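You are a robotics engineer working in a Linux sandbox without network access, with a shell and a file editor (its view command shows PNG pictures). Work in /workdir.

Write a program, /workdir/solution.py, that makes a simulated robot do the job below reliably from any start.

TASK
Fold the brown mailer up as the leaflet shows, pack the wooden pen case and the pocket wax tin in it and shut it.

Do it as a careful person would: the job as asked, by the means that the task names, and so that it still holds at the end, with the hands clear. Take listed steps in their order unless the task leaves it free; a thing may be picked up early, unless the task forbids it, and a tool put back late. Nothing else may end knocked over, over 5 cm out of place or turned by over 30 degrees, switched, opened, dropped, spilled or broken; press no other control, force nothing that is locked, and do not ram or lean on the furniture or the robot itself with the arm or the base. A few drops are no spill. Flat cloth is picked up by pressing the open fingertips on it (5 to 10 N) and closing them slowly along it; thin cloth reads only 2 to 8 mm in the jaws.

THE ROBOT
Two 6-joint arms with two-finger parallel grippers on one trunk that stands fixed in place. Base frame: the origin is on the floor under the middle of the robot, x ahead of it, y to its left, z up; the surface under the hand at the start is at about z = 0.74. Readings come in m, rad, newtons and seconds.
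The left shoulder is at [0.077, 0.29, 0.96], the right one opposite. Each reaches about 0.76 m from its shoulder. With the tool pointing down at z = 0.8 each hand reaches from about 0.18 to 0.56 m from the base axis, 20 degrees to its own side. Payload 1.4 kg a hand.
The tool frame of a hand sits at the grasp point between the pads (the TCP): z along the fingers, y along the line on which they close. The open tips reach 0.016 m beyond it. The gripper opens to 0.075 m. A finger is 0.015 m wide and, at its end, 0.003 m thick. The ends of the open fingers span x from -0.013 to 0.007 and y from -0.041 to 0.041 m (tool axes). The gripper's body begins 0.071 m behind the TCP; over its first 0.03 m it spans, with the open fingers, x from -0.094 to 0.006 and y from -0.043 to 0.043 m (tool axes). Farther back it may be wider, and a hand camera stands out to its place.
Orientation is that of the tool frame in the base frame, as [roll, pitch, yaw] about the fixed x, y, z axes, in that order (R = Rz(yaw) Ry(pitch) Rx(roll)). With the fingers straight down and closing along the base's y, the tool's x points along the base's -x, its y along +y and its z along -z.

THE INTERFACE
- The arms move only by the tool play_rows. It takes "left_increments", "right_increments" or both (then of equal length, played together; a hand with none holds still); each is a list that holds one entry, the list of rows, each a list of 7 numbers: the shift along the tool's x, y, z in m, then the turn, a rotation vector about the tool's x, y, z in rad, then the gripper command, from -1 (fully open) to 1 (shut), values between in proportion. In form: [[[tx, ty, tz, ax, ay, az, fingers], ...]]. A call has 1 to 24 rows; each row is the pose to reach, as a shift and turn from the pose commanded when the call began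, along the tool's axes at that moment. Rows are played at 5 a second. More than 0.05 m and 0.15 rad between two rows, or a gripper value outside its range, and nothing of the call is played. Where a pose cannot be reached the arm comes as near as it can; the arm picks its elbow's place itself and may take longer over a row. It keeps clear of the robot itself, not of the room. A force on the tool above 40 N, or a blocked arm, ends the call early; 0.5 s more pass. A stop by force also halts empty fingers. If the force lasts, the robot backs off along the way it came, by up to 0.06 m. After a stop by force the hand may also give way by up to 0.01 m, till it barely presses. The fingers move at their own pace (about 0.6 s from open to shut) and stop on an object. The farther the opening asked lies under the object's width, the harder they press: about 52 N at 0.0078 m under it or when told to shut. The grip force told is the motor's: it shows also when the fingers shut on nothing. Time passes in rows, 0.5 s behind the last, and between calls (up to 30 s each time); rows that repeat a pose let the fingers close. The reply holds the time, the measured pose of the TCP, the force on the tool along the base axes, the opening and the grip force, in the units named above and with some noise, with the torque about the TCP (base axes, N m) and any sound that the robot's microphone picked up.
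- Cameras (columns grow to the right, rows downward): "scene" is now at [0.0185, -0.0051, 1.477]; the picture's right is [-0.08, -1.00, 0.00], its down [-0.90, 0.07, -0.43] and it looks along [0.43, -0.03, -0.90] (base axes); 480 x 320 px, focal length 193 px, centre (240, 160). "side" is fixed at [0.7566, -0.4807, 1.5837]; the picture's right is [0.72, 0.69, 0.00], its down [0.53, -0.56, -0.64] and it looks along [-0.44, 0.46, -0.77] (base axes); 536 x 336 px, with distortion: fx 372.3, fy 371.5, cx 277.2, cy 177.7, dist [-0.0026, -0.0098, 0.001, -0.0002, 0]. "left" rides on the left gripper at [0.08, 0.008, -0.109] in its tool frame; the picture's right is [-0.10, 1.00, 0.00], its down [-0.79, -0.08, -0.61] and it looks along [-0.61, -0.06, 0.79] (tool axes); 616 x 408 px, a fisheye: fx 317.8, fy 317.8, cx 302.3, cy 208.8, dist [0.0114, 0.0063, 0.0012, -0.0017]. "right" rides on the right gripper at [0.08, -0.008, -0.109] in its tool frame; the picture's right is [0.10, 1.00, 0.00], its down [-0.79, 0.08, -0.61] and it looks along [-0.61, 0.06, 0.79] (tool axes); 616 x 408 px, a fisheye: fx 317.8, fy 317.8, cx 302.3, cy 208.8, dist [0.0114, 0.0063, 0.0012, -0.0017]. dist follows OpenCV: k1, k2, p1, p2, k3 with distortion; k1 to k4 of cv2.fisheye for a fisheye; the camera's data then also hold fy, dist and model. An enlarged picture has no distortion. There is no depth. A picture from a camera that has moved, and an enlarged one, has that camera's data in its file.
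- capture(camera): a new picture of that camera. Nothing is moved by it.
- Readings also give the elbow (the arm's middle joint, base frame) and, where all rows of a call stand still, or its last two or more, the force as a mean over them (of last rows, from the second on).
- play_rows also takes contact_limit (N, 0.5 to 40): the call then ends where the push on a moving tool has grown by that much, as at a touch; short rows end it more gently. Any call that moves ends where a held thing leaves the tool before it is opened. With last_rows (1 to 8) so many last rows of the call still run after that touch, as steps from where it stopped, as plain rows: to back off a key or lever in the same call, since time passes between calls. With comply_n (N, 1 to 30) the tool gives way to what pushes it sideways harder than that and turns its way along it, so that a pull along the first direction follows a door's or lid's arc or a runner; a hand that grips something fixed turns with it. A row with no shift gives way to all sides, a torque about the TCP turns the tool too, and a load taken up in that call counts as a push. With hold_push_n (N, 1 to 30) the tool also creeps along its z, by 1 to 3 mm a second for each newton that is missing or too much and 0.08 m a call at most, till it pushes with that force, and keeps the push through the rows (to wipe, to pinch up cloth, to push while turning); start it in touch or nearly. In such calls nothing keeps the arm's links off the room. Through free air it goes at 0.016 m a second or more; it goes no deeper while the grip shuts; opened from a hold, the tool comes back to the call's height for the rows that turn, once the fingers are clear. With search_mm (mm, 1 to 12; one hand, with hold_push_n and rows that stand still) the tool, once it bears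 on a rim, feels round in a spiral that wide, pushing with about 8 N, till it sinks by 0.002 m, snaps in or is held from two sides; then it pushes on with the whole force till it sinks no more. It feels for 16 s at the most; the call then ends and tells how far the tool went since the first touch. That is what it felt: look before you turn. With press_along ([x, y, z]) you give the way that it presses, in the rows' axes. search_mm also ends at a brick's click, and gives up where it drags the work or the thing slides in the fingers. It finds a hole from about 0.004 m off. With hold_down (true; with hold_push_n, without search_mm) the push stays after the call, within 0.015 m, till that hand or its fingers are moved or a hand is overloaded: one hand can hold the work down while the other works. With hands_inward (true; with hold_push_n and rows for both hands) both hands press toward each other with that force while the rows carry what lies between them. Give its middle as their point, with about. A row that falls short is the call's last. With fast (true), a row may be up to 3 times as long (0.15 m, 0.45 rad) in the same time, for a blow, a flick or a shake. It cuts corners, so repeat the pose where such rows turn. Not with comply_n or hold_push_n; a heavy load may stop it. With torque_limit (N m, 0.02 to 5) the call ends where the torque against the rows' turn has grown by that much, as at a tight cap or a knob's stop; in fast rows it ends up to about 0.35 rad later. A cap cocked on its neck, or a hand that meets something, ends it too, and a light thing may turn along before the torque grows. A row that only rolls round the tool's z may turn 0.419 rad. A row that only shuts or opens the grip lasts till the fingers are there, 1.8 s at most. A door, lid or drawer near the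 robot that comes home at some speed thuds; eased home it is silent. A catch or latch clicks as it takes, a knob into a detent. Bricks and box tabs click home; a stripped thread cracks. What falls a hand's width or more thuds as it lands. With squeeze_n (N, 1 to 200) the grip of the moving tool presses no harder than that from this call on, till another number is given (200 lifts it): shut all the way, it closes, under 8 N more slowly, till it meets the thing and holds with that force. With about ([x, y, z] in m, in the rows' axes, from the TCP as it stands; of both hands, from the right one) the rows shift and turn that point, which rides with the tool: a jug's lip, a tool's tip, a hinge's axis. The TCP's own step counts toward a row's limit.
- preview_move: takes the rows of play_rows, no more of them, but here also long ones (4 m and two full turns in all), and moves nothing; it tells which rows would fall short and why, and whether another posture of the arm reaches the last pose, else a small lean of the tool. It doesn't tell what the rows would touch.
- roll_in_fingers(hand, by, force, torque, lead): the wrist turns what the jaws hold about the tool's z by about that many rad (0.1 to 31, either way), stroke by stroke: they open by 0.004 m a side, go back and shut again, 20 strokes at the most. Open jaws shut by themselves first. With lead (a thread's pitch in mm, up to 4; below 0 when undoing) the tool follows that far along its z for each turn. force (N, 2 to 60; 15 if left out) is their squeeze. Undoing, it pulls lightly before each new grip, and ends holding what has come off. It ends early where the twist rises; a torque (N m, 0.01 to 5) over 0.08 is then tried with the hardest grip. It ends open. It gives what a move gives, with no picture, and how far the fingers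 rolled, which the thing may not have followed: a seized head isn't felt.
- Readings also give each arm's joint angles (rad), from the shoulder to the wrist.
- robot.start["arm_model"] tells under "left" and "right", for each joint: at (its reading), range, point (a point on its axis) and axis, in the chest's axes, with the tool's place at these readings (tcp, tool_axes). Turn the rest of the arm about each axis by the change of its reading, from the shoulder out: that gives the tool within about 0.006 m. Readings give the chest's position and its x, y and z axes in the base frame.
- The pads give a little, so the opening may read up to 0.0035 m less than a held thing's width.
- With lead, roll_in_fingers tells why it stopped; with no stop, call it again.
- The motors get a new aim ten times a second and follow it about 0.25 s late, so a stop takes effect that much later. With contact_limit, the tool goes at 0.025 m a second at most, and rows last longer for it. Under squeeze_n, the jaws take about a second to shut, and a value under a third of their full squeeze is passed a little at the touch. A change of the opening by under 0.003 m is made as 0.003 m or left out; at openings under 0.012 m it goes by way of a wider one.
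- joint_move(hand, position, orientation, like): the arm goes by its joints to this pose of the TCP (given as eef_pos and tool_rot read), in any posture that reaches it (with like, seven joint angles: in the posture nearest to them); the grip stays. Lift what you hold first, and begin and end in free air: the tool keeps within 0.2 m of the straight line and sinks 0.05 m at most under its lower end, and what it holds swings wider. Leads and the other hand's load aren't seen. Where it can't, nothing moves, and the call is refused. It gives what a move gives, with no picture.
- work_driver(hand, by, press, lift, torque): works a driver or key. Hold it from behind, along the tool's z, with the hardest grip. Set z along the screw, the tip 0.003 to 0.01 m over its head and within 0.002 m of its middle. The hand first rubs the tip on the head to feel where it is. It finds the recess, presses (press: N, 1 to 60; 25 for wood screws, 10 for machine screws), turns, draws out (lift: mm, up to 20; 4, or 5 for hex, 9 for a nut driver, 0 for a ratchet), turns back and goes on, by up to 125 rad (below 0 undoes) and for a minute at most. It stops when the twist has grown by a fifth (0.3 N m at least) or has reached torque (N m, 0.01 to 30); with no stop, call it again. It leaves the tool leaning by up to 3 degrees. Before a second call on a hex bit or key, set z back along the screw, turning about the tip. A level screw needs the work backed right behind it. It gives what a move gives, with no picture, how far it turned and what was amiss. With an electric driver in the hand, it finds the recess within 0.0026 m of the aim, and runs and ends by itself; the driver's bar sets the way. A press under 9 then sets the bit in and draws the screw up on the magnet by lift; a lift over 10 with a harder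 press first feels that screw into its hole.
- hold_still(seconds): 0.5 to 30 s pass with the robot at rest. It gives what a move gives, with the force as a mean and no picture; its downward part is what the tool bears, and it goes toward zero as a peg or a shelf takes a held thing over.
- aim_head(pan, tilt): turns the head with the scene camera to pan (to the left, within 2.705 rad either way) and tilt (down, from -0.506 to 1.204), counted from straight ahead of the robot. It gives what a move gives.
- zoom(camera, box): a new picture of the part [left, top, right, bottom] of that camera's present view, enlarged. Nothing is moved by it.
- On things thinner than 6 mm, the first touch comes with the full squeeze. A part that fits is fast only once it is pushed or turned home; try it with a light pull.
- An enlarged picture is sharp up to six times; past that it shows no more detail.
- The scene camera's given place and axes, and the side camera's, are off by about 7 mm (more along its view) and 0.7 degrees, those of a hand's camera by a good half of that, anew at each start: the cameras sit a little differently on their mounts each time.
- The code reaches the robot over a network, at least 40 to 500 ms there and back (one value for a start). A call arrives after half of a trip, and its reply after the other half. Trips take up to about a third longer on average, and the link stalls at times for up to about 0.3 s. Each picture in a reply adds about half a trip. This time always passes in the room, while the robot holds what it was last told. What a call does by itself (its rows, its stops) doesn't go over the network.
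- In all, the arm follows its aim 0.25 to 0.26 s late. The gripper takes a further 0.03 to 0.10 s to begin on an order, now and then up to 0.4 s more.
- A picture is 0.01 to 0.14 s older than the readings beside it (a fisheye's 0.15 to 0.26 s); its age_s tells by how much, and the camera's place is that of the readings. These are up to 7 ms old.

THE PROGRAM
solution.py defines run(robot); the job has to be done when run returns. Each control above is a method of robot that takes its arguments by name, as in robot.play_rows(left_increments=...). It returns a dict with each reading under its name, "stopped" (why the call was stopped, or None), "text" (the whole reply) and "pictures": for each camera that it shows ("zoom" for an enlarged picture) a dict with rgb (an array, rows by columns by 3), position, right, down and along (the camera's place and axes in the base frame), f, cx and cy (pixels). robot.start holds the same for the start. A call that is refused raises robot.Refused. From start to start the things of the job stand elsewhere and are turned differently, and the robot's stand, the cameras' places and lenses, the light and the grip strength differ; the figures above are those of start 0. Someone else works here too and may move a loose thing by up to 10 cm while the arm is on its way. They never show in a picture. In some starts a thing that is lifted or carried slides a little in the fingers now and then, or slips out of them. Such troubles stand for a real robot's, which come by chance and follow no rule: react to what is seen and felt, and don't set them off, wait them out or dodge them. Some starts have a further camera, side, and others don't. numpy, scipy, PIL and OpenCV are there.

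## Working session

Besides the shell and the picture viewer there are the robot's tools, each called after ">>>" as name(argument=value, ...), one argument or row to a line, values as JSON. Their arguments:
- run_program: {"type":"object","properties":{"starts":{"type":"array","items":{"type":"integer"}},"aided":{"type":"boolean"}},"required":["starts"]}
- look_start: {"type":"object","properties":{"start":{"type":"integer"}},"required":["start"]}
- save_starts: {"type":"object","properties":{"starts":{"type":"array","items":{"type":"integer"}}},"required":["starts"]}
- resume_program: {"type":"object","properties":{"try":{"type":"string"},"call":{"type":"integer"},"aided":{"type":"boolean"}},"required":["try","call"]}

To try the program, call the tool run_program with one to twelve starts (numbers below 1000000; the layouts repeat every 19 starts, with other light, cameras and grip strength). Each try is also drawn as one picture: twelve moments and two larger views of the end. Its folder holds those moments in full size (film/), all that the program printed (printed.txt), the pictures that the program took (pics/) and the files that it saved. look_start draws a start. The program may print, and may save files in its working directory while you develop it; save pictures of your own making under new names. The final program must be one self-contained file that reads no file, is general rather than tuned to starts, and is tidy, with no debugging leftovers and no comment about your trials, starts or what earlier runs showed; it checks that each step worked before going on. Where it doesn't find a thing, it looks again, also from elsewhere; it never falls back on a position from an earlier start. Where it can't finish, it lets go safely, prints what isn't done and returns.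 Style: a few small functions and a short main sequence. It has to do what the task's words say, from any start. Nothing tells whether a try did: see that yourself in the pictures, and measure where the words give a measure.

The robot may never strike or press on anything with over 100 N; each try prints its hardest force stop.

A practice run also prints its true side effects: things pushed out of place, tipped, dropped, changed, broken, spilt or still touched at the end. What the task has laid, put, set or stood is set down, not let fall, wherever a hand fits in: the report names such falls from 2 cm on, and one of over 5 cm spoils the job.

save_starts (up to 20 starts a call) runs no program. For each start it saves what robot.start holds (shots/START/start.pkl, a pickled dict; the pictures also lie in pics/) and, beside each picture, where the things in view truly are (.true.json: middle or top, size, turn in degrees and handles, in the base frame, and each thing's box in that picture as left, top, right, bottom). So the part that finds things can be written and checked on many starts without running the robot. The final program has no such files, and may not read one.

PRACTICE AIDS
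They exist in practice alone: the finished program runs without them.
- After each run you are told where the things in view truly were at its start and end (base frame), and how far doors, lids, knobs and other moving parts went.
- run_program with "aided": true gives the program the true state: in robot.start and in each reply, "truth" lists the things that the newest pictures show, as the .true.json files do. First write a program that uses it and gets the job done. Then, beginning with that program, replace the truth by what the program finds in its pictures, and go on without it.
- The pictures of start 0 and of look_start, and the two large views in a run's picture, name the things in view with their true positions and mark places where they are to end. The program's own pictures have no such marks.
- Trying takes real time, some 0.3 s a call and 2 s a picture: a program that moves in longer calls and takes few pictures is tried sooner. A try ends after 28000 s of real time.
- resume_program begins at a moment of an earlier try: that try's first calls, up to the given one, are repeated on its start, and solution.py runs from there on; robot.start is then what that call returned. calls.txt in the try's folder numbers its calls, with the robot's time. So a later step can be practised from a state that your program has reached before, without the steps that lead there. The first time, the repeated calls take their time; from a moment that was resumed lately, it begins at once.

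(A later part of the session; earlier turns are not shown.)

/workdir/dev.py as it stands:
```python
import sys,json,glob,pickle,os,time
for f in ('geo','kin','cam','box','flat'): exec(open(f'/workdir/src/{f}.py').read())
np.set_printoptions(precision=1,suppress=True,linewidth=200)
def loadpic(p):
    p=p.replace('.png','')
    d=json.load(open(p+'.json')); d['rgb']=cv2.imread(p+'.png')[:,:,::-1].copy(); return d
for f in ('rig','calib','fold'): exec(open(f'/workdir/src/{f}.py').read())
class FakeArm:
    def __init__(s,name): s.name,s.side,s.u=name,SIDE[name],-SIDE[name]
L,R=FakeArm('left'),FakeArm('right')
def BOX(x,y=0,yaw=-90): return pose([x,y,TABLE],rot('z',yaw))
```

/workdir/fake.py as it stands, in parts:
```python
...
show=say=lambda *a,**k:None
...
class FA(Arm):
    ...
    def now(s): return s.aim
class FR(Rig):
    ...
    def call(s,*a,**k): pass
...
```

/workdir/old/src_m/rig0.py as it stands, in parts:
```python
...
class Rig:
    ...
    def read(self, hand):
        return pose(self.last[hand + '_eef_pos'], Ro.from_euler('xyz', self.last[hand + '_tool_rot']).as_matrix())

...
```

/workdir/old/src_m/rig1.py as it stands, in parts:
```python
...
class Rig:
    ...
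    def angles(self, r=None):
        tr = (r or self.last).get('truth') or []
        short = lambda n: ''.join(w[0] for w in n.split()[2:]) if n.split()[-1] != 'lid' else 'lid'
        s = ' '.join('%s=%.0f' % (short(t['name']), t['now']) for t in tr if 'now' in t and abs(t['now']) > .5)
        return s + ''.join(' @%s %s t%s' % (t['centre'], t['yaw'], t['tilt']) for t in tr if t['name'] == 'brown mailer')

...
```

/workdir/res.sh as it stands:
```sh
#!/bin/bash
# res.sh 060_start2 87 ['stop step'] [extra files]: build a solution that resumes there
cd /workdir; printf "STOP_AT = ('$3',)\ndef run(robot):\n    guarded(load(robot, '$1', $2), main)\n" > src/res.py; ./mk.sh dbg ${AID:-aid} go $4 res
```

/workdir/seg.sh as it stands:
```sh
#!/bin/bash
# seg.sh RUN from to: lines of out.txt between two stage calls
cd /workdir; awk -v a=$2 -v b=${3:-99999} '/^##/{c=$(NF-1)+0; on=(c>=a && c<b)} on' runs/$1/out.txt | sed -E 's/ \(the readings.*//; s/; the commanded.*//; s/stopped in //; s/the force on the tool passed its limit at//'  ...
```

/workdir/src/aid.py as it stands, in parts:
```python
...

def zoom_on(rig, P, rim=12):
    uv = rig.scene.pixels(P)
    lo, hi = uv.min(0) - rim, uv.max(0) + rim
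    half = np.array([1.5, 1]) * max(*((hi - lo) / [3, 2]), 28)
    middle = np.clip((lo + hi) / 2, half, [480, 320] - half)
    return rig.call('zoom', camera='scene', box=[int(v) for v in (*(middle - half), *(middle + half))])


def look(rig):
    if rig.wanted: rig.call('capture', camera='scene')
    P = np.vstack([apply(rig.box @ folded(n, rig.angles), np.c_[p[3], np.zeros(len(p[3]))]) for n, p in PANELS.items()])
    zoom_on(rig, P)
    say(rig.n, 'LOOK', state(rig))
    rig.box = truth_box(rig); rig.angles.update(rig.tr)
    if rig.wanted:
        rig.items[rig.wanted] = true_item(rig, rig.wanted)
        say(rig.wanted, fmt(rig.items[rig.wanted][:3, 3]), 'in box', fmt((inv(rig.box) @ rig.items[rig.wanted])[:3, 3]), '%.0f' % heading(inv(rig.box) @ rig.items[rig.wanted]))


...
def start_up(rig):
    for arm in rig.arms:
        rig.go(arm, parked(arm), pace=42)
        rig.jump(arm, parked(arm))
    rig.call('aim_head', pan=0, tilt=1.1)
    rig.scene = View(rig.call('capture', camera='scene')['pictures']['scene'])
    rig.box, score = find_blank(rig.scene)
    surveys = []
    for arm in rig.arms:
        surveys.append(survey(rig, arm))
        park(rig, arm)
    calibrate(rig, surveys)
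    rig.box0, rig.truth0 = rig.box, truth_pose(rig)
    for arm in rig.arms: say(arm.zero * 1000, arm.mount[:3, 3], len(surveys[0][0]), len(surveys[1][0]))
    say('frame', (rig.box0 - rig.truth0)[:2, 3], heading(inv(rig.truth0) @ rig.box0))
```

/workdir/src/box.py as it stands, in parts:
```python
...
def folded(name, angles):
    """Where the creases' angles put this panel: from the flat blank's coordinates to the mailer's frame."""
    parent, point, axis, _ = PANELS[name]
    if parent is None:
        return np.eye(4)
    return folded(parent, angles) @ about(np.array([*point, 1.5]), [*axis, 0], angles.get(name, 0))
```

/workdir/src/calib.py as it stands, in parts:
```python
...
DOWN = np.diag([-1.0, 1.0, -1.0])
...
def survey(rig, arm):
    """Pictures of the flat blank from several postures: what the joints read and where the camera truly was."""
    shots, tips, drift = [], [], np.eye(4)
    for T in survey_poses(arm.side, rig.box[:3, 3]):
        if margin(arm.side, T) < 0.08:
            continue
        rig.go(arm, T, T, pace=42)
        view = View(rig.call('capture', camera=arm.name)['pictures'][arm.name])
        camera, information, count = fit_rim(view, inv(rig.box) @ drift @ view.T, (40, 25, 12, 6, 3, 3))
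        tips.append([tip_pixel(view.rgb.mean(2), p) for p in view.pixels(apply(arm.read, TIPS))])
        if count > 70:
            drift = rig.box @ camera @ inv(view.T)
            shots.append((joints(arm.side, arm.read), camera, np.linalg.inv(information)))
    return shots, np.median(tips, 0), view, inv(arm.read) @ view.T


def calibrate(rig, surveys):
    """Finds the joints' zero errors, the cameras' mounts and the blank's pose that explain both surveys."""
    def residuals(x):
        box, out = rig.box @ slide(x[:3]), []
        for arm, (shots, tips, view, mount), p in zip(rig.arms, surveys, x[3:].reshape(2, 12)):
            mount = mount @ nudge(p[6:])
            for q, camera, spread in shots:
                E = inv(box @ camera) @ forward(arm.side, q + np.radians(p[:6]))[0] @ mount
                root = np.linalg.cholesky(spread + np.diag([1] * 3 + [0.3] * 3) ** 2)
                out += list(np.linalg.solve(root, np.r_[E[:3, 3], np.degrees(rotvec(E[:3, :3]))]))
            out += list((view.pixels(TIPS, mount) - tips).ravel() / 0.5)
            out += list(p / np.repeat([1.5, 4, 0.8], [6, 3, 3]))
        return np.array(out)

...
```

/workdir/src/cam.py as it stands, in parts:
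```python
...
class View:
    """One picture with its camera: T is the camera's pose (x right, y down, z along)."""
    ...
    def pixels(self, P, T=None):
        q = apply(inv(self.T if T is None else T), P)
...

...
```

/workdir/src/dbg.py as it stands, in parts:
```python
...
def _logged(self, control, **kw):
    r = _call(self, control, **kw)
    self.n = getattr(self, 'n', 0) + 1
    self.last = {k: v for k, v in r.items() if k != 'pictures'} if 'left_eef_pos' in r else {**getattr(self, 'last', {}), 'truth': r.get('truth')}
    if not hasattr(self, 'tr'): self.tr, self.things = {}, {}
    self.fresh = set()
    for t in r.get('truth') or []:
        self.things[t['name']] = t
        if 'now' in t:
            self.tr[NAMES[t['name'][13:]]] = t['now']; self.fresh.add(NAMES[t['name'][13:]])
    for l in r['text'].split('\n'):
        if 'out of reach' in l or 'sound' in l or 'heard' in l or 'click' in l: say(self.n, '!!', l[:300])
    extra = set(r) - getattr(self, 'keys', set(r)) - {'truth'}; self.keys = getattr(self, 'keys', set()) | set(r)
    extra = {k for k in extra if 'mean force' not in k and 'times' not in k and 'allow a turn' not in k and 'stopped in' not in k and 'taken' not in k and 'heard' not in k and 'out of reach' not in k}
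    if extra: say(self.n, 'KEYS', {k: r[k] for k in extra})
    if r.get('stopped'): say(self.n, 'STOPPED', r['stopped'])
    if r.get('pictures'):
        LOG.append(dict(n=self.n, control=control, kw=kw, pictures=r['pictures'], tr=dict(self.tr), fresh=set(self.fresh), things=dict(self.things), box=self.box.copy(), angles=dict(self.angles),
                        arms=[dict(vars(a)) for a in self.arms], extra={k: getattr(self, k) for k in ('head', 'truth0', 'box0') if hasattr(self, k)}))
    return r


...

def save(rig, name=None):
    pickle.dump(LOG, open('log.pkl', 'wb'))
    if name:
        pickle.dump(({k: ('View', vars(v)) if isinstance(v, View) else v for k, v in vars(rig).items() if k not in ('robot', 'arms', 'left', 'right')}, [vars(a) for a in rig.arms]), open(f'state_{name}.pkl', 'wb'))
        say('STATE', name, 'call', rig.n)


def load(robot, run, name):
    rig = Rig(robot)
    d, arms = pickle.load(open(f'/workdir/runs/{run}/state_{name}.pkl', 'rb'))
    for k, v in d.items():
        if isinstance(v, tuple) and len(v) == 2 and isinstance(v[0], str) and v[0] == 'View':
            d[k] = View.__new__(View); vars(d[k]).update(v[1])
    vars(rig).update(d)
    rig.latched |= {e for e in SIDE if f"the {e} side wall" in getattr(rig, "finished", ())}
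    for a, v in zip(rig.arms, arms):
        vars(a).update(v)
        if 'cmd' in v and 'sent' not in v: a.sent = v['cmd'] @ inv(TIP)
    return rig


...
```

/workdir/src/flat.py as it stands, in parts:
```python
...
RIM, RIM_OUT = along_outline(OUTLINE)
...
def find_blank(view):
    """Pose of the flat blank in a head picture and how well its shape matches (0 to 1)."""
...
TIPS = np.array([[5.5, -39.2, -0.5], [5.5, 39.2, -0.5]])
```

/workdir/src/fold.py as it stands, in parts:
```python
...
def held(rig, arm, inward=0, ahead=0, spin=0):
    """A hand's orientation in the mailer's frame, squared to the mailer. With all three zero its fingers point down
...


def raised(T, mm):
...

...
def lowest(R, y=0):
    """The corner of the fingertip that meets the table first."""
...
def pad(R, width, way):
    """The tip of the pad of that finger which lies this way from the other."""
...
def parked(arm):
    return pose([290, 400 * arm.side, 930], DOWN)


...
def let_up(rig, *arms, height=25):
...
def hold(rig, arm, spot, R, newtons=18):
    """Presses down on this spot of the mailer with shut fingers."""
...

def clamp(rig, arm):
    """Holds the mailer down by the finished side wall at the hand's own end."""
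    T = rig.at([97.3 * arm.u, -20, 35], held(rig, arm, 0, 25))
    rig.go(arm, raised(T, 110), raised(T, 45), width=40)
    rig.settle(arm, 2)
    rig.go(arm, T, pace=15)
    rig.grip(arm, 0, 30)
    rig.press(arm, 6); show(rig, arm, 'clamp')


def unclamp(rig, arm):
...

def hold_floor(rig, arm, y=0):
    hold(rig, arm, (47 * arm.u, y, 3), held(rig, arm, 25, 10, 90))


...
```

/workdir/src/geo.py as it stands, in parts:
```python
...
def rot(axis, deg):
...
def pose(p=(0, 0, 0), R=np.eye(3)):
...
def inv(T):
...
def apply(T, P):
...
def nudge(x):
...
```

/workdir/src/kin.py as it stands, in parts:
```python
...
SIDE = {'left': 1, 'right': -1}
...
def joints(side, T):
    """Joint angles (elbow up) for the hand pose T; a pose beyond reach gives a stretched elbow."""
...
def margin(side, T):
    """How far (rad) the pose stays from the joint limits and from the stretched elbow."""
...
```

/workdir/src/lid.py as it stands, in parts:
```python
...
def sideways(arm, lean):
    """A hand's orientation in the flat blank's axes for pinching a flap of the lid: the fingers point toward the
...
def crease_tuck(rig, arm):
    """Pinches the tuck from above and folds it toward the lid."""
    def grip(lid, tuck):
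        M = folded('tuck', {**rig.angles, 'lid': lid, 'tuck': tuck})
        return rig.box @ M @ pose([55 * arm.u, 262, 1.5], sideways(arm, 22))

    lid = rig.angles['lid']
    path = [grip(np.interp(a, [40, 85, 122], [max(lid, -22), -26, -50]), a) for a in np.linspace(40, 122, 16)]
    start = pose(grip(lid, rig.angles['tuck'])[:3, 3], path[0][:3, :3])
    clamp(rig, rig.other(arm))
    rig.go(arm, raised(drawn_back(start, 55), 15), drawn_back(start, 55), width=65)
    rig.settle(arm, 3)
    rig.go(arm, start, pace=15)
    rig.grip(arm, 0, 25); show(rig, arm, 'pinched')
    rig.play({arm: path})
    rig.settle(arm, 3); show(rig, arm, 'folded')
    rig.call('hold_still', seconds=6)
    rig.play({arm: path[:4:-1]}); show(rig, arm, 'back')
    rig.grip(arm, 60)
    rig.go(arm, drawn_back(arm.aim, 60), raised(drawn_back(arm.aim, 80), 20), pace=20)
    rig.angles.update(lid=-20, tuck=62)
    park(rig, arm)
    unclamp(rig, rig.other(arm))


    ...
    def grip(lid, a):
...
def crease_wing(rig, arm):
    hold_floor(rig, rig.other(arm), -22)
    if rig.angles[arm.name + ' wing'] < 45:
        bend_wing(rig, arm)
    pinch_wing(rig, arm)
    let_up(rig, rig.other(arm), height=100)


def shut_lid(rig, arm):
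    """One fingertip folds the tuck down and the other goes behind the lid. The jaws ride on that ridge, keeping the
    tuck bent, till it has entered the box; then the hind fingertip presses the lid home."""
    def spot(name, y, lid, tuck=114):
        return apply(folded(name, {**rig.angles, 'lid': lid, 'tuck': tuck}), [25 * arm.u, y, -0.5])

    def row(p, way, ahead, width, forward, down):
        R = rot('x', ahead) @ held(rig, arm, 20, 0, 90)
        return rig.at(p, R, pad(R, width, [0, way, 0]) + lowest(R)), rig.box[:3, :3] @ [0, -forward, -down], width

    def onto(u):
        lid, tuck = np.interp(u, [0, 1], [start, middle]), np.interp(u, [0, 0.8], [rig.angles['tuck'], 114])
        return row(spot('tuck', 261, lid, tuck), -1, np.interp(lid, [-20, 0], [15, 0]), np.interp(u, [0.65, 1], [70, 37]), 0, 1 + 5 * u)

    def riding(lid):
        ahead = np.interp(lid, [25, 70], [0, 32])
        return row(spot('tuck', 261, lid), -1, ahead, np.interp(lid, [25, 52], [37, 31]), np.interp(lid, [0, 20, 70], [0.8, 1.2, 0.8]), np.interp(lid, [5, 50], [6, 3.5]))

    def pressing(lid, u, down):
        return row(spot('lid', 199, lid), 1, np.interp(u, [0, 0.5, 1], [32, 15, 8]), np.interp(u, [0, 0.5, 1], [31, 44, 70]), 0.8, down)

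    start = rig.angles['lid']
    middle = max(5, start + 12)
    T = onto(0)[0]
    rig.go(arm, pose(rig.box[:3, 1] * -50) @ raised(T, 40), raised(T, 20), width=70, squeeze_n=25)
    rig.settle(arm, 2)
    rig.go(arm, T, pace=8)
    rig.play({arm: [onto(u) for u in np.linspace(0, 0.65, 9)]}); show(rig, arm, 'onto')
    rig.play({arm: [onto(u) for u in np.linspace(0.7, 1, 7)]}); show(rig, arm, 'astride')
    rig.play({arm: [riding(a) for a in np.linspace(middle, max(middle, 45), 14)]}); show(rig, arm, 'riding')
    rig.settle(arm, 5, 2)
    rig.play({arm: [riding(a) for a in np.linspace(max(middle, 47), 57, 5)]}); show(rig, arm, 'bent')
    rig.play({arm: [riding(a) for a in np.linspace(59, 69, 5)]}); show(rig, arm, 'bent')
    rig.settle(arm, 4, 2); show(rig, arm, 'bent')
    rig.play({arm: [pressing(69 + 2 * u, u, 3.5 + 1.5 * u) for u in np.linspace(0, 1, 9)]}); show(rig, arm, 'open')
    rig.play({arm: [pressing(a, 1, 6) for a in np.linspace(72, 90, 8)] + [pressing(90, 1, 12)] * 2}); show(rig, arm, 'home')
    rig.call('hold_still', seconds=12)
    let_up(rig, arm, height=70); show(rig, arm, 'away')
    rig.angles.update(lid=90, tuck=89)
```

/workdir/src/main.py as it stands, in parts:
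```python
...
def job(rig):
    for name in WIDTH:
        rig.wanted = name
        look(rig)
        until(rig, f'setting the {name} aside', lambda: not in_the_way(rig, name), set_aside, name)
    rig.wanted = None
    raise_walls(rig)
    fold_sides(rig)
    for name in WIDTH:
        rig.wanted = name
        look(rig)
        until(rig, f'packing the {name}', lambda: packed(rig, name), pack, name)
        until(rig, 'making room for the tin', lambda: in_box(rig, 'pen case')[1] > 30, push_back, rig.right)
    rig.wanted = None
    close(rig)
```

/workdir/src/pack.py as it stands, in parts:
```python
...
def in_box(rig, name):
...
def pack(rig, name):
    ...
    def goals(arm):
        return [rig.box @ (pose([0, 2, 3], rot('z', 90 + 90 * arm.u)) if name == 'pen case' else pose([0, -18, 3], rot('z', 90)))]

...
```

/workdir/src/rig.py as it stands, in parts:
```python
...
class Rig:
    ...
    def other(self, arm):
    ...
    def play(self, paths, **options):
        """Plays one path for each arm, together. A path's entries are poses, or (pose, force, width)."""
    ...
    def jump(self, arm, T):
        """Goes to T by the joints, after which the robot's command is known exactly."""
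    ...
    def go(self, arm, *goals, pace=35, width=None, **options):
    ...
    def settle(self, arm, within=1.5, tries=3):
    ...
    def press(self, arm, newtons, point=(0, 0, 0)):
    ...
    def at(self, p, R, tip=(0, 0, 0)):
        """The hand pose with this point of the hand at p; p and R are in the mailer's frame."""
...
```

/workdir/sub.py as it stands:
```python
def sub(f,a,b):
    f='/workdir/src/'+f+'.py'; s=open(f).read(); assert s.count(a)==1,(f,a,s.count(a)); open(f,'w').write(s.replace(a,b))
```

```bash
cd /workdir && d=$(ls -d runs/* | sort -V | tail -1); echo $d; ./seg.sh $(basename $d) 0 | cut -c1-140 | grep -v 'left the tool' | head -48; ./sum.sh 1; tail -12 $d/out.txt | cut -c1-120
```

```text
runs/075_start2
## the left side wall call 354 t=689
362 hold r 43,-1,4 e 1,-1,0 F 1,-3,25 w0 g28  box+0,+0,-0
367 upright l -125,62,131 e 1,2,3 F -1,8,-1 w0 g41 back=92 lw=4 box+0,+0,-0
370 round l -117,-1,57 e 1,-2,-2 F -1,6,-3 w72 g0 back=84 lw=2 box+0,+0,-0
371 raised l -71,0,73 e 1,-1,5 F -4,3,1 w72 g1 lbe=91 lfe=91 lo=90 box+0,+0,-0
372 over l -79,-3,48 e 10,-4,-2 F -3,-4,5 w54 g0 back=87 li=69 lbe=112 lfe=89 lt=48 lo=88 box+1,+0,-0
373 down l -87,-5,8 e 0,-6,-7 F 2,0,3 w35 g0 back=84 li=85 lbe=89 lt=71 box+0,+0,-0
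374 low l -87,-7,9 e 1,-7,-9 F 2,3,-3 w32 g1 li=87 box+0,+0,-0
379 pinched l -99,-5,9 e -2,-5,-10 F 4,3,-1 w9 g27 li=111 lt=69 lo=90 box-0,+1,-0
380 press l -98,-8,6 e -1,-8,-13 F -1,0,10 w9 g27  box+0,+0,-0
381 press l -98,-10,5 e -1,-10,-14 F 0,-2,20 w9 g27  box+0,+0,-0
382 wiggle l -98,-9,4 e -1,-9,-14 F -2,-5,18 w9 g27  box+0,+0,-0
383 wiggle l -98,-10,4 e -1,-10,-13 F 0,-5,20 w9 g28 li=109 lt=71 box+0,+0,-0
384 wiggle l -98,-10,4 e -1,-10,-12 F -1,-6,19 w9 g28  box+0,+0,-0
386 eased l -101,-6,8 e -3,-6,-8 F 2,0,-4 w9 g26  box-0,+1,-0
389 away l -107,5,136 e 3,5,4 F 0,0,-3 w75 g0 li=106 lt=73 box-0,+1,-0
394 LOOK  box-0,+1,-0
## the left side wall call 394 t=766
400 !! heard: click, click
401 hold l -90,-8,60 e 5,-4,-3 F 0,-2,24 w0 g41 back=88 front=88 li=86 lt=95 box+0,+0,-0
402 topped l -95,2,128 e 0,6,5 F 0,0,-2 w0 g42  box-2,-1,-1
406 LOOK  box-2,-1,-1
## the right side wall call 406 t=787
410 tipped r 70,-57,65 e 8,0,-1 F -1,4,4 w2 g54 ro=35 front=90 box+36,-1,-0 tilt35
416 rocked r 28,-59,158 e -2,-1,0 F 1,0,-2 w40 g0 ro~14 box+2,+0,-0
420 LOOK  box+2,+0,-0
## the right side wall call 420 t=813
427 clamp l -95,-21,33 e 3,-1,-2 F 2,1,9 w9 g35  box+5,-3,-2
432 under r 193,0,5 e -1,-1,-1 F 2,4,-4 w0 g41 ro=18 rt=2 ri=2 box+5,-3,-2
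434 over r 96,-2,53 e -1,-3,-7 F 0,0,5 w56 g0 rbe=90 ro=90 rt=99 ri=13 rfe=90 box+4,-3,-3
435 down r 89,2,11 e 2,2,-4 F 0,1,4 w36 g2 ri=55 box+4,-3,-2
436 low r 90,1,12 e 2,1,-6 F -3,4,-3 w31 g2 ri=60 box+4,-3,-2
438 !! heard: click, click
440 pinched r 98,-2,12 e 1,-2,-7 F -3,4,0 w9 g33 rt=81 ri=99 box+2,-3,-2
441 press r 99,-4,10 e 2,-4,-9 F -1,1,14 w9 g33  box+2,-3,-2
442 press r 100,-7,8 e 3,-7,-11 F 1,0,23 w9 g33  box+2,-3,-2
444 eased r 99,-1,12 e 2,-1,-7 F 0,0,-4 w9 g32  box+2,-3,-2
447 away r 104,4,138 e -5,4,6 F -1,-1,-2 w75 g0  box+2,-3,-2
454 LOOK lt=93 box+2,-2,-2
## the right side wall call 454 t=875
461 hold r 94,-6,62 e -1,-2,-1 F 1,0,26 w0 g38 rt=91 ri=88 back=89 box+0,+0,-0
462 topped r 94,-1,126 e -1,3,3 F 0,0,-1 w0 g38  box+1,+0,-0
466 LOOK  box+1,+0,-0
468 LOOK  box+0,+0,-0
pen case 422,-438,740 in box 440,54,0 -86
## packing the pen case call 468 t=895
MOVED (np.float64(91.66242414424782), np.float64(0.0))
474 round r 423,148,10 e 0,2,0 F 1,0,2 w75 g0  box+0,+0,-0
=== runs/075_start2
 ->box+0,+0,-0 ->box+0,+0,-0 left side wall @354 ->box-0,+1,-0 left side wall @394 click, click ->box-2,-1,-1 right side wall @406 ->box+2,+0,-0 right side wall @420 click, click ->lt=93 box+2,-2,-2 right side wall @454 ->box+1,+0,-0 ->box+0,+0,-0 packing the pen case @468 MOVED (np.float64(91.66242414424782), np.float64(0.0)) 483 KEYS {'the right forearm leant on something, up to 5 N': ''} ->lid~-11 tuck~18 box+1,+2,+1 making room for the tin @496 ->box-2,+10,-2 making room for the tin @509 ->box-2,+8,-2 ->box+0,+0,-0 packing the tin @525 ->box+0,+0,-0 tuck @559 574 !! left hand out of reach, (row 3: the arm would meet the other arm; short by 0.005 m and 0.017 rad) TROUBLE a pose was out of reach ->back~90 lid~-19 tuck~71 box+7,-9,-2 left wing @581 590 STOPPED row 1 (right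 hand): 40 N ->box+0,-1,-1 left wing @597 ->box-2,-0,+1 right wing @625 637 KEYS {'the left forearm leant on something, up to 8 N': ''} 637 STOPPED row 1 (left hand): 40 N 638 KEYS {'the left forearm leant on something, up to 6 N': ''} ->lid~-17 tuck~69 box-0,+1,+1 right wing @644 654 KEYS {'the left forearm leant on something, up to 7 N': ''} 655 KEYS {'the left forearm leant on something, up to 10 N': ''} 665 KEYS {'the left forearm leant on something, up to 5 N': ''} ->lid~-19 box-0,+1,-0 shutting the lid @672 ->box+4,+3,-0 shutting the lid @694 ->box-1,+7,-2 UNFINISHED shutting the lid 

700 astride r 18,-29,73 e 0,0,-5 F -4,5,3 w37 g1 lid=85 tuck=64 box-1,+8,+1
701 riding r 22,-46,72 e 4,-10,-12 F -5,3,-1 w31 g1 lid=82 tuck=66 box+0,+4,-0
703 bent r 19,-37,93 e 1,-6,-6 F 1,-1,-2 w31 g1 lid=71 tuck=67 box-2,+12,-1
704 bent r 19,-43,72 e 0,-7,-8 F 0,0,4 w31 g0 lid=82 box-2,+12,-1
706 bent r 23,-39,74 e 5,-3,-5 F -1,0,-2 w31 g0  box-2,+12,-1
707 open r 20,-57,79 e 2,-2,-8 F 3,-3,1 w70 g0 lid=78 box+0,+7,-2
708 home r 19,-62,64 e 1,-3,4 F 2,-2,18 w70 g0 lid=87 tuck=47 box+0,+7,-2
710 away r 19,-53,133 e 1,7,2 F 1,-1,-3 w70 g0 lid=54 tuck=57 box-1,+7,-2
714 LOOK  box-1,+7,-2
UNFINISHED shutting the lid
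rbe=90 rw=100 ro=90 rt=91 ri=89 back~91 lid~54 rfe=90 tuck~57 front~91 li=87 lbe=90 lfe=90 lt=92 lo=90 lw=100 box+0,+0,-
STATE end call 714
```

```bash
cd /workdir && ./seg.sh 075_start2 496 525 | cut -c1-130;  ./seg.sh 075_start2 559 694 | cut -c1-130 | grep -v 'left the tool'
```

```text
## making room for the tin call 496 t=938
503 pushed r 0,19,10 e -1,0,-1 F 0,-2,3 w0 g41  box-2,+10,-2
509 LOOK  box-2,+10,-2
pen case 433,7,743 in box -5,30,3 6
## making room for the tin call 509 t=960
517 pushed r -5,20,9 e 0,1,-2 F -6,4,-2 w0 g41  box-2,+8,-2
523 LOOK  box-2,+8,-2
pen case 443,8,743 in box -5,32,3 4
525 LOOK  box+0,+0,-0
tin 426,437,740 in box -431,-30,0 -118
## the tuck call 559 t=1029
564 clamp r 97,-22,32 e -1,-2,-3 F -2,0,9 w9 g36  box-3,-2,+1
568 pinched l -53,75,201 e 2,-2,-3 F -2,-3,0 w2 g22 lid=-12 tuck=40 box-3,-0,-0
572 folded l -53,116,150 e 2,1,6 F 0,-1,3 w2 g22 back=85 lid=-43 tuck=120 box-3,+2,-0
574 !! left hand out of reach, approached as far as the arm can: row 3 (row 3: the arm would meet the other arm; short by 0.005 m 
TROUBLE a pose was out of reach
581 LOOK back~90 lid~-19 tuck~71 box+7,-9,-2
## the left wing call 581 t=1076
587 hold r 42,-24,4 e 1,-2,-1 F 1,-2,24 w0 g42  box+0,+0,-1
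590 STOPPED row 1 (right hand):  40 N
597 LOOK  box+0,-1,-1
## the left wing call 597 t=1107
603 hold r 41,-19,5 e 0,3,0 F 2,-1,24 w0 g0  box+0,+0,-0
607 pinched l -119,66,114 e 1,-9,-3 F -2,3,-1 w2 g33 lw=10 box-0,+2,-1
608 turned l -88,43,123 e -4,-1,-3 F -6,-4,0 w2 g33 lid=-16 li=87 lw=99 box-2,-0,-0
611 open l -108,46,122 e -2,-2,-3 F -1,-4,0 w40 g0 lw=56 box-2,-0,+1
615 before l -124,82,111 e 0,1,-1 F -2,5,-1 w62 g0  box-2,-0,+1
616 swept l -56,65,109 e -3,-3,-4 F -3,4,0 w24 g1 lid=-18 lw=156 box-2,-0,+1
617 pinched l -54,64,108 e -2,-4,-5 F -2,2,0 w8 g24 lid=-12 lw=172 box-2,-0,+1
619 out l -102,69,119 e 0,2,2 F 4,-7,0 w59 g0 lid=-21 lw=101 box-2,-0,+1
625 LOOK  box-2,-0,+1
## the right wing call 625 t=1178
633 hold l -41,-24,3 e 1,-2,-1 F -1,-1,25 w0 g6  box+0,+0,-0
637 KEYS {'the left forearm leant on something, up to 8 N': ''}
637 STOPPED row 1 (left hand):  40 N
638 KEYS {'the left forearm leant on something, up to 6 N': ''}
644 LOOK lid~-17 tuck~69 box-0,+1,+1
## the right wing call 644 t=1211
650 hold l -41,-23,4 e 0,-1,-1 F 1,-2,23 w0 g0  box+0,+0,-0
654 KEYS {'the left forearm leant on something, up to 7 N': ''}
654 pinched r 118,69,118 e -2,-5,1 F 1,0,4 w2 g32 rw=12 box-0,+2,+1
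655 KEYS {'the left forearm leant on something, up to 10 N': ''}
655 turned r 85,46,128 e 1,2,2 F 6,-2,2 w2 g32 rw=99 lid=-16 front=88 box-0,+1,-0
658 open r 105,49,127 e -1,1,3 F -2,4,-1 w40 g0 rw=57 box-0,+1,-0
662 before r 124,83,112 e 0,1,0 F 1,7,-3 w62 g0 lid~-17 box-0,+1,-0
663 swept r 54,70,114 e 2,2,1 F 3,-6,3 w24 g0 rw=156 box-0,+1,-0
664 pinched r 53,70,114 e 0,2,1 F 3,-2,3 w8 g25 rw=172 lid=-13 box-0,+1,-0
665 KEYS {'the left forearm leant on something, up to 5 N': ''}
666 out r 101,68,115 e 0,1,-2 F -2,-4,0 w62 g0 rw=101 box-0,+1,-0
672 LOOK lid~-19 box-0,+1,-0
## shutting the lid call 672 t=1282
678 onto r 19,67,170 e 0,-3,-4 F 4,-6,1 w70 g0 lid=-1 tuck=109 box+0,+0,-0
679 astride r 18,28,155 e -1,-11,-8 F -5,6,5 w38 g1 lid=14 tuck=116 box+0,+0,-0
680 riding r 17,-21,119 e -2,-2,-1 F -4,4,4 w34 g4 back=91 lid=46 tuck=112 box+0,+0,-0
683 bent r 17,-36,97 e -2,-7,-5 F -4,3,2 w31 g4 lid=66 tuck=94 front=90 box+1,+3,-0
684 bent r 17,-43,75 e -1,-9,-7 F 0,-1,6 w31 g2 lid=79 tuck=82 box+1,+3,-0
686 bent r 21,-38,79 e 3,-3,-3 F -1,-1,-2 w31 g0 lid=78 tuck=80 box+1,+8,+1
687 open r 21,-52,80 e 3,0,-9 F 3,-2,1 w70 g1 tuck=71 box+3,+3,+1
688 home r 20,-58,67 e 1,-1,4 F 2,-1,19 w70 g0 lid=84 tuck=67 box+4,+3,-0
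690 away r 20,-51,135 e 2,7,3 F 0,-1,-3 w70 g0 lid=54 tuck=57 front=91 box+4,+3,-0
694 LOOK  box+4,+3,-0
```

```bash
cd /workdir && python3 - <<'EOF'
from sub import sub
s=open('src/lid.py').read()
i=s.index('def shut_lid(rig, arm):')
s=s[:i]+'''def shut_lid(rig, arm):
    """One fingertip folds the tuck down and the other goes behind the lid. The jaws ride on that ridge, keeping the
    tuck bent, till it has entered the box; then the hind fingertip presses the lid home."""
    def spot(name, y, lid, tuck=114):
        return apply(folded(name, {**rig.angles, 'lid': lid, 'tuck': tuck}), [25 * arm.u, y, -0.5])

    def row(p, way, ahead, width, forward, down):
        R = rot('x', ahead) @ held(rig, arm, 20, 0, 90)
        return rig.at(p, R, pad(R, width, [0, way, 0]) + lowest(R)), rig.box[:3, :3] @ [0, -forward, -down], width

    def onto(u):
        lid, tuck = np.interp(u, [0, 1], [start, middle]), np.interp(u, [0, 0.8], [rig.angles['tuck'], 114])
        return row(spot('tuck', 263 + 5 * u, lid, tuck), -1, np.interp(lid, [-20, 0], [15, 0]), np.interp(u, [0.65, 1], [72, 46]), 0, 1 + 4 * u)

    def riding(lid):
        p = spot('tuck', np.interp(lid, [5, 35], [268, 273]), lid)
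        return row(p, -1, np.interp(lid, [25, 63], [0, 28]), 46, np.interp(lid, [5, 60], [0.3, -1.5]), np.interp(lid, [5, 40], [5, 3.5]))

    def pressing(lid, u, down):
        return row(spot('lid', 189 + 6 * u, lid), 1, np.interp(u, [0, 0.5, 1], [28, 14, 8]), np.interp(u, [0, 0.4, 1], [46, 50, 72]), 2 * u - 1.5, down)

    start = rig.angles['lid']
    middle = max(5, start + 12)
    T = onto(0)[0]
    rig.go(arm, pose(rig.box[:3, 1] * -50) @ raised(T, 40), raised(T, 20), width=72, squeeze_n=25)
    rig.settle(arm, 2)
    rig.go(arm, T, pace=8)
    rig.play({arm: [onto(u) for u in np.linspace(0, 0.65, 9)]}); show(rig, arm, 'onto')
    rig.play({arm: [onto(u) for u in np.linspace(0.7, 1, 7)]}); show(rig, arm, 'astride')
    rig.play({arm: [riding(a) for a in np.linspace(middle, max(middle, 45), 14)]}); show(rig, arm, 'riding')
    rig.settle(arm, 5, 2)
    rig.play({arm: [riding(a) for a in np.linspace(max(middle, 47), 56, 4)]}); show(rig, arm, 'bent')
    rig.play({arm: [riding(a) for a in np.linspace(58, 63, 4)]}); show(rig, arm, 'bent')
    rig.play({arm: [pressing(64 + 8 * min(2 * u, 1), u, 4 + u) for u in np.linspace(0, 1, 10)]}); show(rig, arm, 'open')
    rig.play({arm: [pressing(a, 1, 6) for a in np.linspace(74, 90, 7)] + [pressing(90, 1, 12)] * 2}); show(rig, arm, 'home')
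    rig.call('hold_still', seconds=12)
    let_up(rig, arm, height=70); show(rig, arm, 'away')
    rig.angles.update(lid=90, tuck=89)
'''
open('src/lid.py','w').write(s)
sub('fold','''def clamp(rig, arm):
    """Holds the mailer down by the finished side wall at the hand's own end."""
    T = rig.at([97.3 * arm.u, -20, 35], held(rig, arm, 0, 25))
    rig.go(arm, raised(T, 110), raised(T, 45), width=40)
    rig.settle(arm, 2)
    rig.go(arm, T, pace=15)
    rig.grip(arm, 0, 30)
    rig.press(arm, 6); show(rig, arm, 'clamp')
''','''def clamp(rig, arm, wall='side'):
    """Holds the mailer down by its front wall, or by the finished side wall at the hand's own end."""
    if wall == 'side':
        T = rig.at([97.3 * arm.u, -20, 35], held(rig, arm, 0, 25))
    else:
        T = rig.at([45 * arm.u, -57.5, 38], held(rig, arm, 15, 0, 90))
    rig.go(arm, raised(T, 110), raised(T, 45), width=40)
    rig.settle(arm, 2)
    rig.go(arm, T, pace=15)
    rig.grip(arm, 0, 30)
    rig.press(arm, 6 if wall == 'side' else 12); show(rig, arm, 'clamp')
''')
sub('lid',"    hold_floor(rig, rig.other(arm), -22)\n","    clamp(rig, rig.other(arm), 'front')\n")
sub('lid',"    let_up(rig, rig.other(arm), height=100)\n","    unclamp(rig, rig.other(arm))\n")
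sub('lid',"pose([55 * arm.u, 262, 1.5], sideways(arm, 22))","pose([57 * arm.u, 262, 1.5], sideways(arm, 30))")
sub('fold','''def hold_floor(rig, arm, y=0):
    hold(rig, arm, (47 * arm.u, y, 3)''','''def hold_floor(rig, arm):
    hold(rig, arm, (47 * arm.u, 0, 3)''')
sub('main',"in_box(rig, 'pen case')[1] > 30","in_box(rig, 'pen case')[1] > 26")
sub('pack',"pose([0, -18, 3], rot('z', 90))","pose([0, -20, 3], rot('z', 90))")
EOF
./res.sh 069_start9 596; python3 fake.py 2>&1 | tail -25
```

```text
ears   x360 lean  8 m 0.10 | x375 lean  6 m 0.10 | x390 lean  3 m 0.10 | x405 lean  1 m 0.11
rock   x360 lean  0 m 0.35 | x375 lean  0 m 0.33 | x390 lean  0 m 0.31 | x405 lean  0 m 0.28
Traceback (most recent call last):
  File "/workdir/fake.py", line 31, in <module>
    w=[trial(f,BOX(x,y,-90+a),ang,*args)[:2] for y,a in ((-10,-5),(10,5),(-10,5),(10,-5))]
       ~~~~~^^^^^^^^^^^^^^^^^^^^^^^^^^^^
  File "/workdir/fake.py", line 21, in trial
    r=FR(box,**angles); r.items=dict(items); REC.clear(); f(r,*[getattr(r,a) if a in SIDE else a for a in args]); return max(x[1] for x in REC),min(x[2] for x in REC),r
                                                          ~^^^^^^^^^^^^^^^^^^^^^^^^^^^^^^^^^^^^^^^^^^^^^^^^^^^^^
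  File "<string>", line 386, in fold_side
AttributeError: 'FR' object has no attribute 'latched'
```

>>> resume_program(
  try="runs/069_start9",
  call=596,
  aided=true,
)

```text
start 9: the program ran to its end; ended at 1395 s after 26 calls; force stops 0; side effects: none; picture: runs/076_start9/film.png
truly, at the start (base frame, m): brown mailer middle [0.466, 0.034, 0.741], turned -60.0 degrees; wooden pen case middle [0.515, -0.293, 0.749], turned 63.0 degrees; brown mailer inside top [0.47, 0.036, 0.743], turned -60.0 degrees; pocket wax tin middle [0.484, 0.287, 0.749], turned -41.0 degrees; brown mailer front wall middle [0.39, -0.01, 0.741], turned to 0.0 degrees (shut 90.0, open 0.0); brown mailer right front ear middle [0.452, -0.116, 0.741], turned to -0.0 degrees (shut 90.0, open 0.0); brown mailer left front ear middle [0.33, 0.097, 0.741], turned to -0.0 degrees (shut 90.0, open 0.0); brown mailer right outer wall middle [0.532, -0.08, 0.741], turned to -0.0 degrees (shut 90.0, open 0.0); brown mailer right wall top middle [0.549, -0.11, 0.741], turned to 0.0 degrees (shut 90.0, open 0.0); brown mailer right inner wall middle [0.565, -0.139, 0.741], turned to 0.0 degrees (shut 90.0, open 0.0); brown mailer left outer wall middle [0.401, 0.148, 0.741], turned to -0.0 degrees (shut 90.0, open 0.0); brown mailer left wall top middle [0.384, 0.177, 0.741], turned to 0.0 degrees (shut 90.0, open 0.0); brown mailer back wall middle [0.543, 0.078, 0.741], turned to -0.0 degrees (shut 90.0, open 0.0); brown mailer right back ear middle [0.603, -0.03, 0.741], turned to 0.0 degrees (shut 90.0, open 0.0); brown mailer left inner wall middle [0.367, 0.206, 0.741], turned to 0.0 degrees (shut 90.0, open 0.0); brown mailer left back ear middle [0.48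, 0.183, 0.741], turned to 0.0 degrees (shut 90.0, open 0.0)
truly, at the end (base frame, m): brown mailer middle [0.392, -0.001, 0.741], turned -91.0 degrees; wooden pen case middle [0.428, -0.003, 0.752], turned 89.0 degrees; brown mailer inside top [0.396, -0.001, 0.743], turned -91.0 degrees; pocket wax tin middle [0.372, 0.0, 0.752], turned -90.0 degrees; brown mailer right wall top middle [0.389, -0.098, 0.802], turned to 92.7 degrees (shut 90.0, open 0.0); brown mailer left wall top middle [0.394, 0.097, 0.802], turned to 90.8 degrees (shut 90.0, open 0.0); brown mailer right outer wall middle [0.389, -0.102, 0.772], turned to 89.6 degrees (shut 90.0, open 0.0); brown mailer right inner wall middle [0.389, -0.095, 0.772], turned to 86.6 degrees (shut 90.0, open 0.0); brown mailer left outer wall middle [0.394, 0.1, 0.772], turned to 89.6 degrees (shut 90.0, open 0.0); brown mailer right lid wing middle [0.39, -0.086, 0.778], turned to 101.3 degrees (shut 90.0, open 0.0); brown mailer left inner wall middle [0.394, 0.093, 0.772], turned to 88.5 degrees (shut 90.0, open 0.0); brown mailer left lid wing middle [0.394, 0.084, 0.778], turned to 101.1 degrees (shut 90.0, open 0.0); brown mailer lid middle [0.392, -0.001, 0.8], turned to 91.1 degrees (shut 90.0, open 0.0); brown mailer front wall middle [0.334, 0.001, 0.772], turned to 89.1 degrees (shut 90.0, open 0.0); brown mailer tuck flap middle [0.337, 0.001, 0.771], turned to 88.5 degrees (shut 90.0, open 0.0)
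truly, parts that move: brown mailer front wall turns from 90 (shut) to 0 (open) degrees: 0 at the start, 0 to 89.4 on the way, 89.1 at the end; brown mailer right front ear turns from 90 (shut) to 0 (open) degrees: -0 at the start, -0 to -0 on the way, -0 at the end; brown mailer left front ear turns from 90 (shut) to 0 (open) degrees: -0 at the start, -0 to -0 on the way, -0 at the end; brown mailer right outer wall turns from 90 (shut) to 0 (open) degrees: -0 at the start, -0 to 89.6 on the way, 89.6 at the end; brown mailer right wall top turns from 90 (shut) to 0 (open) degrees: 0 at the start, 0 to 92.7 on the way, 92.7 at the end; brown mailer right inner wall turns from 90 (shut) to 0 (open) degrees: 0 at the start, 0 to 86.6 on the way, 86.6 at the end; brown mailer left outer wall turns from 90 (shut) to 0 (open) degrees: -0 at the start, -0 to 89.6 on the way, 89.6 at the end; brown mailer left wall top turns from 90 (shut) to 0 (open) degrees: 0 at the start, 0 to 90.8 on the way, 90.8 at the end
```

```bash
cd /workdir && d=$(ls -d runs/* | sort -V | tail -1); echo $d; ./seg.sh $(basename $d) 0 | cut -c1-140 | grep -v 'left the tool' | head -48; cat fake.py
```

```text
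runs/076_start9
## shutting the lid call 604 t=1337
610 onto r 16,63,173 e -2,-1,0 F 3,-5,2 w72 g0 lid=-0 tuck=103 box+0,+0,-0
611 astride r 17,27,152 e -2,-9,-7 F -5,7,3 w46 g0 lid=13 tuck=116 box+0,+0,-0
612 riding r 18,-15,114 e -1,2,4 F -3,3,4 w46 g2 lid=42 box+0,+1,-0
613 bent r 18,-22,100 e -1,2,6 F -4,2,4 w46 g2 lid=52 box+0,+1,-0
614 bent r 17,-26,88 e -1,1,5 F 0,-1,5 w46 g2 lid=61 box+0,+1,-0
615 open r 15,-38,85 e -3,12,-1 F 3,-3,4 w72 g1 lid=64 tuck=104 box-1,-1,-1
616 home r 15,-49,56 e -3,6,-6 F 0,2,12 w72 g1 lid=91 tuck=88 box+0,-2,-1
618 away r 19,-48,135 e 1,7,3 F 1,0,-3 w72 g0  box+0,-2,-1
622 LOOK  box+0,-2,-1
DONE
front=89 rfe~90 li=88 lfe~90 ro=90 rt=93 lt=91 ri=87 lo=90 lbe~90 back~91 rbe~90 lw=101 lid=91 tuck=88 rw=101 box+0,+0,-0
STATE end call 622
"""Runs steps on a stand-in that follows every aim exactly; tells how far poses had to be leaned and the least margin."""
exec(open('/workdir/dev.py').read())
for f in ('pack','lid'): exec(open(f'/workdir/src/{f}.py').read())
show=say=lambda *a,**k:None
REC=[]; _reach=reachable
def reachable(side,T):
    U=_reach(side,T); REC.append((side,gap(T,U)[1],margin(side,U),U)); return U
class FA(Arm):
    def __init__(s,name):
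        s.name,s.side,s.u=name,SIDE[name],-SIDE[name]; s.zero=np.zeros(6); s.width=75; s.lead,s.trim=np.zeros((2,6)); s.force,s.point=np.zeros((2,3)); s.aim=parked(s); s.q=joints(s.side,s.aim); s.opening=60
    def now(s): return s.aim
class FR(Rig):
    def __init__(s,box,**angles):
        s.left,s.right=s.arms=[FA(n) for n in SIDE]; s.box=box; s.angles=dict.fromkeys(PANELS,0.0); s.angles.update(angles); s.clicks=0; s.items={}
    def send(s,*a): s.clicks+=2
    def call(s,*a,**k): pass
check_grip=lambda *a:None
look_closely=lambda rig,arm,name,item:item
look_in_hand=lambda rig,arm,name:grasp(name)
def trial(f,box,angles,*args,items={}):
    r=FR(box,**angles); r.items=dict(items); REC.clear(); f(r,*[getattr(r,a) if a in SIDE else a for a in args]); return max(x[1] for x in REC),min(x[2] for x in REC),r
WALLS={'front':88,'back':84,'lid':-10,'tuck':17}
EARS={**WALLS,**{f'{e} {w} ear':88 for e in SIDE for w in ('front','back')}}
SIDES={**EARS,'back':89,**{f'{e} {w}':90 for e in SIDE for w in ('outer','top','inner')}}
TUCK={**SIDES,'lid':-20,'tuck':62}
WINGS={**TUCK,'lid':-24,'left wing':100,'right wing':100}
if __name__=='__main__':
    for tag,f,ang,args in [('ears',turn_ears,WALLS,('left',)),('rock',rock,EARS,('left',)),('side',fold_side,EARS,('left',)),('side2',fold_side,{**EARS,'left outer':90},('right',)),('tuck',crease_tuck,SIDES,('left',)),('wing',crease_wing,TUCK,('left',)),('shut',shut_lid,WINGS,('right',))]:
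        out=[]
        for x in (360,375,390,405):
            w=[trial(f,BOX(x,y,-90+a),ang,*args)[:2] for y,a in ((-10,-5),(10,5),(-10,5),(10,-5))]
            out.append('x%d lean %2.0f m %.2f'%(x,max(v[0] for v in w),min(v[1] for v in w)))
        print(tag.ljust(6),' | '.join(out))
    for yaw in (0,180):
        for x in (345,395):
            r=FR(BOX(x,70 if yaw else -70,yaw),**WALLS); r.goal=BOX(392)
            o=[]
            for k in range(4):
                carry(r); park(r); o.append('%s %d,%d,%d'%(REC[-1][0],*r.box[:2,3],heading(r.box)))
                if gap(r.box,r.goal)[1]<1: break
            print(yaw,x,o)
```

```bash
cd /workdir && python3 - <<'EOF'
from sub import sub
sub('lid',"np.interp(lid, [25, 63], [0, 28]), 46, np.interp(lid, [5, 60], [0.3, -1.5]), np.interp(lid, [5, 40], [5, 3.5]))","np.interp(lid, [25, 66], [0, 30]), 46, np.interp(lid, [5, 60], [0.4, -1.2]), np.interp(lid, [5, 40], [5, 4]))")
sub('lid',"np.interp(u, [0, 0.5, 1], [28, 14, 8]), np.interp(u, [0, 0.4, 1], [46, 50, 72]), 2 * u - 1.5, down)","np.interp(u, [0, 0.5, 1], [30, 15, 8]), np.interp(u, [0, 0.4, 1], [46, 50, 72]),\n                   np.interp(lid, [66, 72, 90], [-0.5, 1.5, 0]), down)")
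sub('lid',"np.linspace(58, 63, 4)","np.linspace(58, 66, 5)")
sub('lid',"pressing(64 + 8 * min(2 * u, 1), u, 4 + u)","pressing(67 + 8 * min(2 * u, 1), u, 4.5 + u)")
sub('lid',"np.linspace(74, 90, 7)","np.linspace(76, 90, 7)")
sub('fold',"    return pose([290, 400 * arm.side, 930], DOWN)","    return pose([265, 420 * arm.side, 940], rot('z', -68 * arm.side) @ DOWN)")
sub('calib',"    return shots, np.median(tips, 0), view, inv(arm.read) @ view.T","    arm.view, arm.eye = view, inv(arm.read) @ view.T\n    return shots, np.median(tips, 0)")
sub('calib',"""        for arm, (shots, tips, view, mount), p in zip(rig.arms, surveys, x[3:].reshape(2, 12)):
            mount = mount @ nudge(p[6:])""","""        for arm, (shots, tips), p in zip(rig.arms, surveys, x[3:].reshape(2, 12)):
            mount = arm.eye @ nudge(p[6:])""")
sub('calib',"(view.pixels(TIPS, mount) - tips)","(arm.view.pixels(TIPS, mount) - tips)")
s=open('src/aid.py').read()
i=s.index('def zoom_on'); j=s.index('def look(rig)')
s=s[:i]+'''def zoom_on(rig, P, arm=None, rim=12):
    view, T = (arm.view, arm.now() @ arm.eye @ arm.mount) if arm else (rig.scene, rig.scene.T)
    uv, size = view.pixels(P, T), np.array(view.rgb.shape[1::-1])
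    lo, hi = uv.min(0) - rim, uv.max(0) + rim
    half = size / 2 * np.clip(max((hi - lo) / size), 1 / 6, 0.98)
    middle = np.clip((lo + hi) / 2, half, size - half)
    return rig.call('zoom', camera=arm.name if arm else 'scene', box=[int(v) for v in (*(middle - half), *(middle + half))])


'''+s[j:]
s=s.replace("    zoom_on(rig, P)\n","    for arm in (None, *rig.arms): zoom_on(rig, P, arm)\n")
s=s.replace("    rig.box, score = find_blank(rig.scene)\n","    rig.box, score = find_blank(rig.scene)\n    zoom_on(rig, apply(rig.box, RIM))\n")
s=s.replace("    calibrate(rig, surveys)\n","    calibrate(rig, surveys)\n    for arm in rig.arms: rig.jump(arm, parked(arm))\n")
open('src/aid.py','w').write(s)
# Views inside arms must pickle
s=open('src/dbg.py').read()
s=s.replace("arms=[dict(vars(a)) for a in self.arms]","arms=[{k: v for k, v in vars(a).items() if k != 'view'} for a in self.arms]")
s=s.replace("def save(rig, name=None):","def plain(o):\n    return {k: ('View', vars(v)) if isinstance(v, View) else v for k, v in vars(o).items() if k not in ('robot', 'arms', 'left', 'right')}\n\n\ndef revive(d):\n    for k, v in d.items():\n        if isinstance(v, tuple) and len(v) == 2 and isinstance(v[0], str) and v[0] == 'View':\n            d[k] = View.__new__(View); vars(d[k]).update(v[1])\n    return d\n\n\ndef save(rig, name=None):")
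import re
old="({k: ('View', vars(v)) if isinstance(v, View) else v for k, v in vars(rig).items() if k not in ('robot', 'arms', 'left', 'right')}, [vars(a) for a in rig.arms])"
s=s.replace(old,"(plain(rig), [plain(a) for a in rig.arms])")
i=s.index("    for k, v in d.items():\n        if isinstance(v, tuple)", s.index('def load')); j=s.index("    vars(rig).update(d)")
s=s[:i]+s[j:].replace("vars(rig).update(d)","vars(rig).update(revive(d))").replace("vars(a).update(v)","vars(a).update(revive(v))")
open('src/dbg.py','w').write(s)
g=open('src/go.py').read().replace(old,"(plain(rig), [plain(a) for a in rig.arms])"); open('src/go.py','w').write(g)
f=open('fake.py').read().replace("s.clicks=0;","s.clicks=0; s.latched=set(e for e in SIDE if angles.get(e+' outer',0)>80);").replace("s.opening=60","s.opening=60"); open('fake.py','w').write(f)
EOF
sed -i 's/s.angles=dict.fromkeys(PANELS,0.0)/s.angles=dict.fromkeys(PANELS,0.0)/' fake.py; python3 fake.py 2>&1 | tail -12; python3 -c "
exec(open('dev.py').read())
class A: side=1
print(joints(1,parked(A)), margin(1,parked(A)))"; ./mk.sh dbg aid go
```

```text
ears   x360 lean  8 m 0.10 | x375 lean  6 m 0.10 | x390 lean  3 m 0.10 | x405 lean  1 m 0.11
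rock   x360 lean  0 m 0.31 | x375 lean  0 m 0.31 | x390 lean  0 m 0.31 | x405 lean  0 m 0.28
side   x360 lean  3 m 0.10 | x375 lean  4 m 0.10 | x390 lean  6 m 0.11 | x405 lean  7 m 0.10
side2  x360 lean  0 m 0.24 | x375 lean  0 m 0.23 | x390 lean  0 m 0.22 | x405 lean  0 m 0.21
tuck   x360 lean  0 m 0.30 | x375 lean  0 m 0.30 | x390 lean  0 m 0.30 | x405 lean  0 m 0.30
wing   x360 lean  4 m 0.10 | x375 lean  4 m 0.11 | x390 lean  5 m 0.11 | x405 lean  5 m 0.11
shut   x360 lean  0 m 0.30 | x375 lean  0 m 0.21 | x390 lean  1 m 0.10 | x405 lean  4 m 0.10
0 345 ['-1 378,-19,-64', '-1 392,0,-90']
0 395 ['-1 392,-15,-70', '-1 392,0,-90']
180 345 ['1 379,18,-113', '1 392,0,-90']
180 395 ['1 392,18,-113', '1 392,0,-90']
[-0.3 -0.1  2.   1.2  1.6 -1.5] 0.30471699304917643
```

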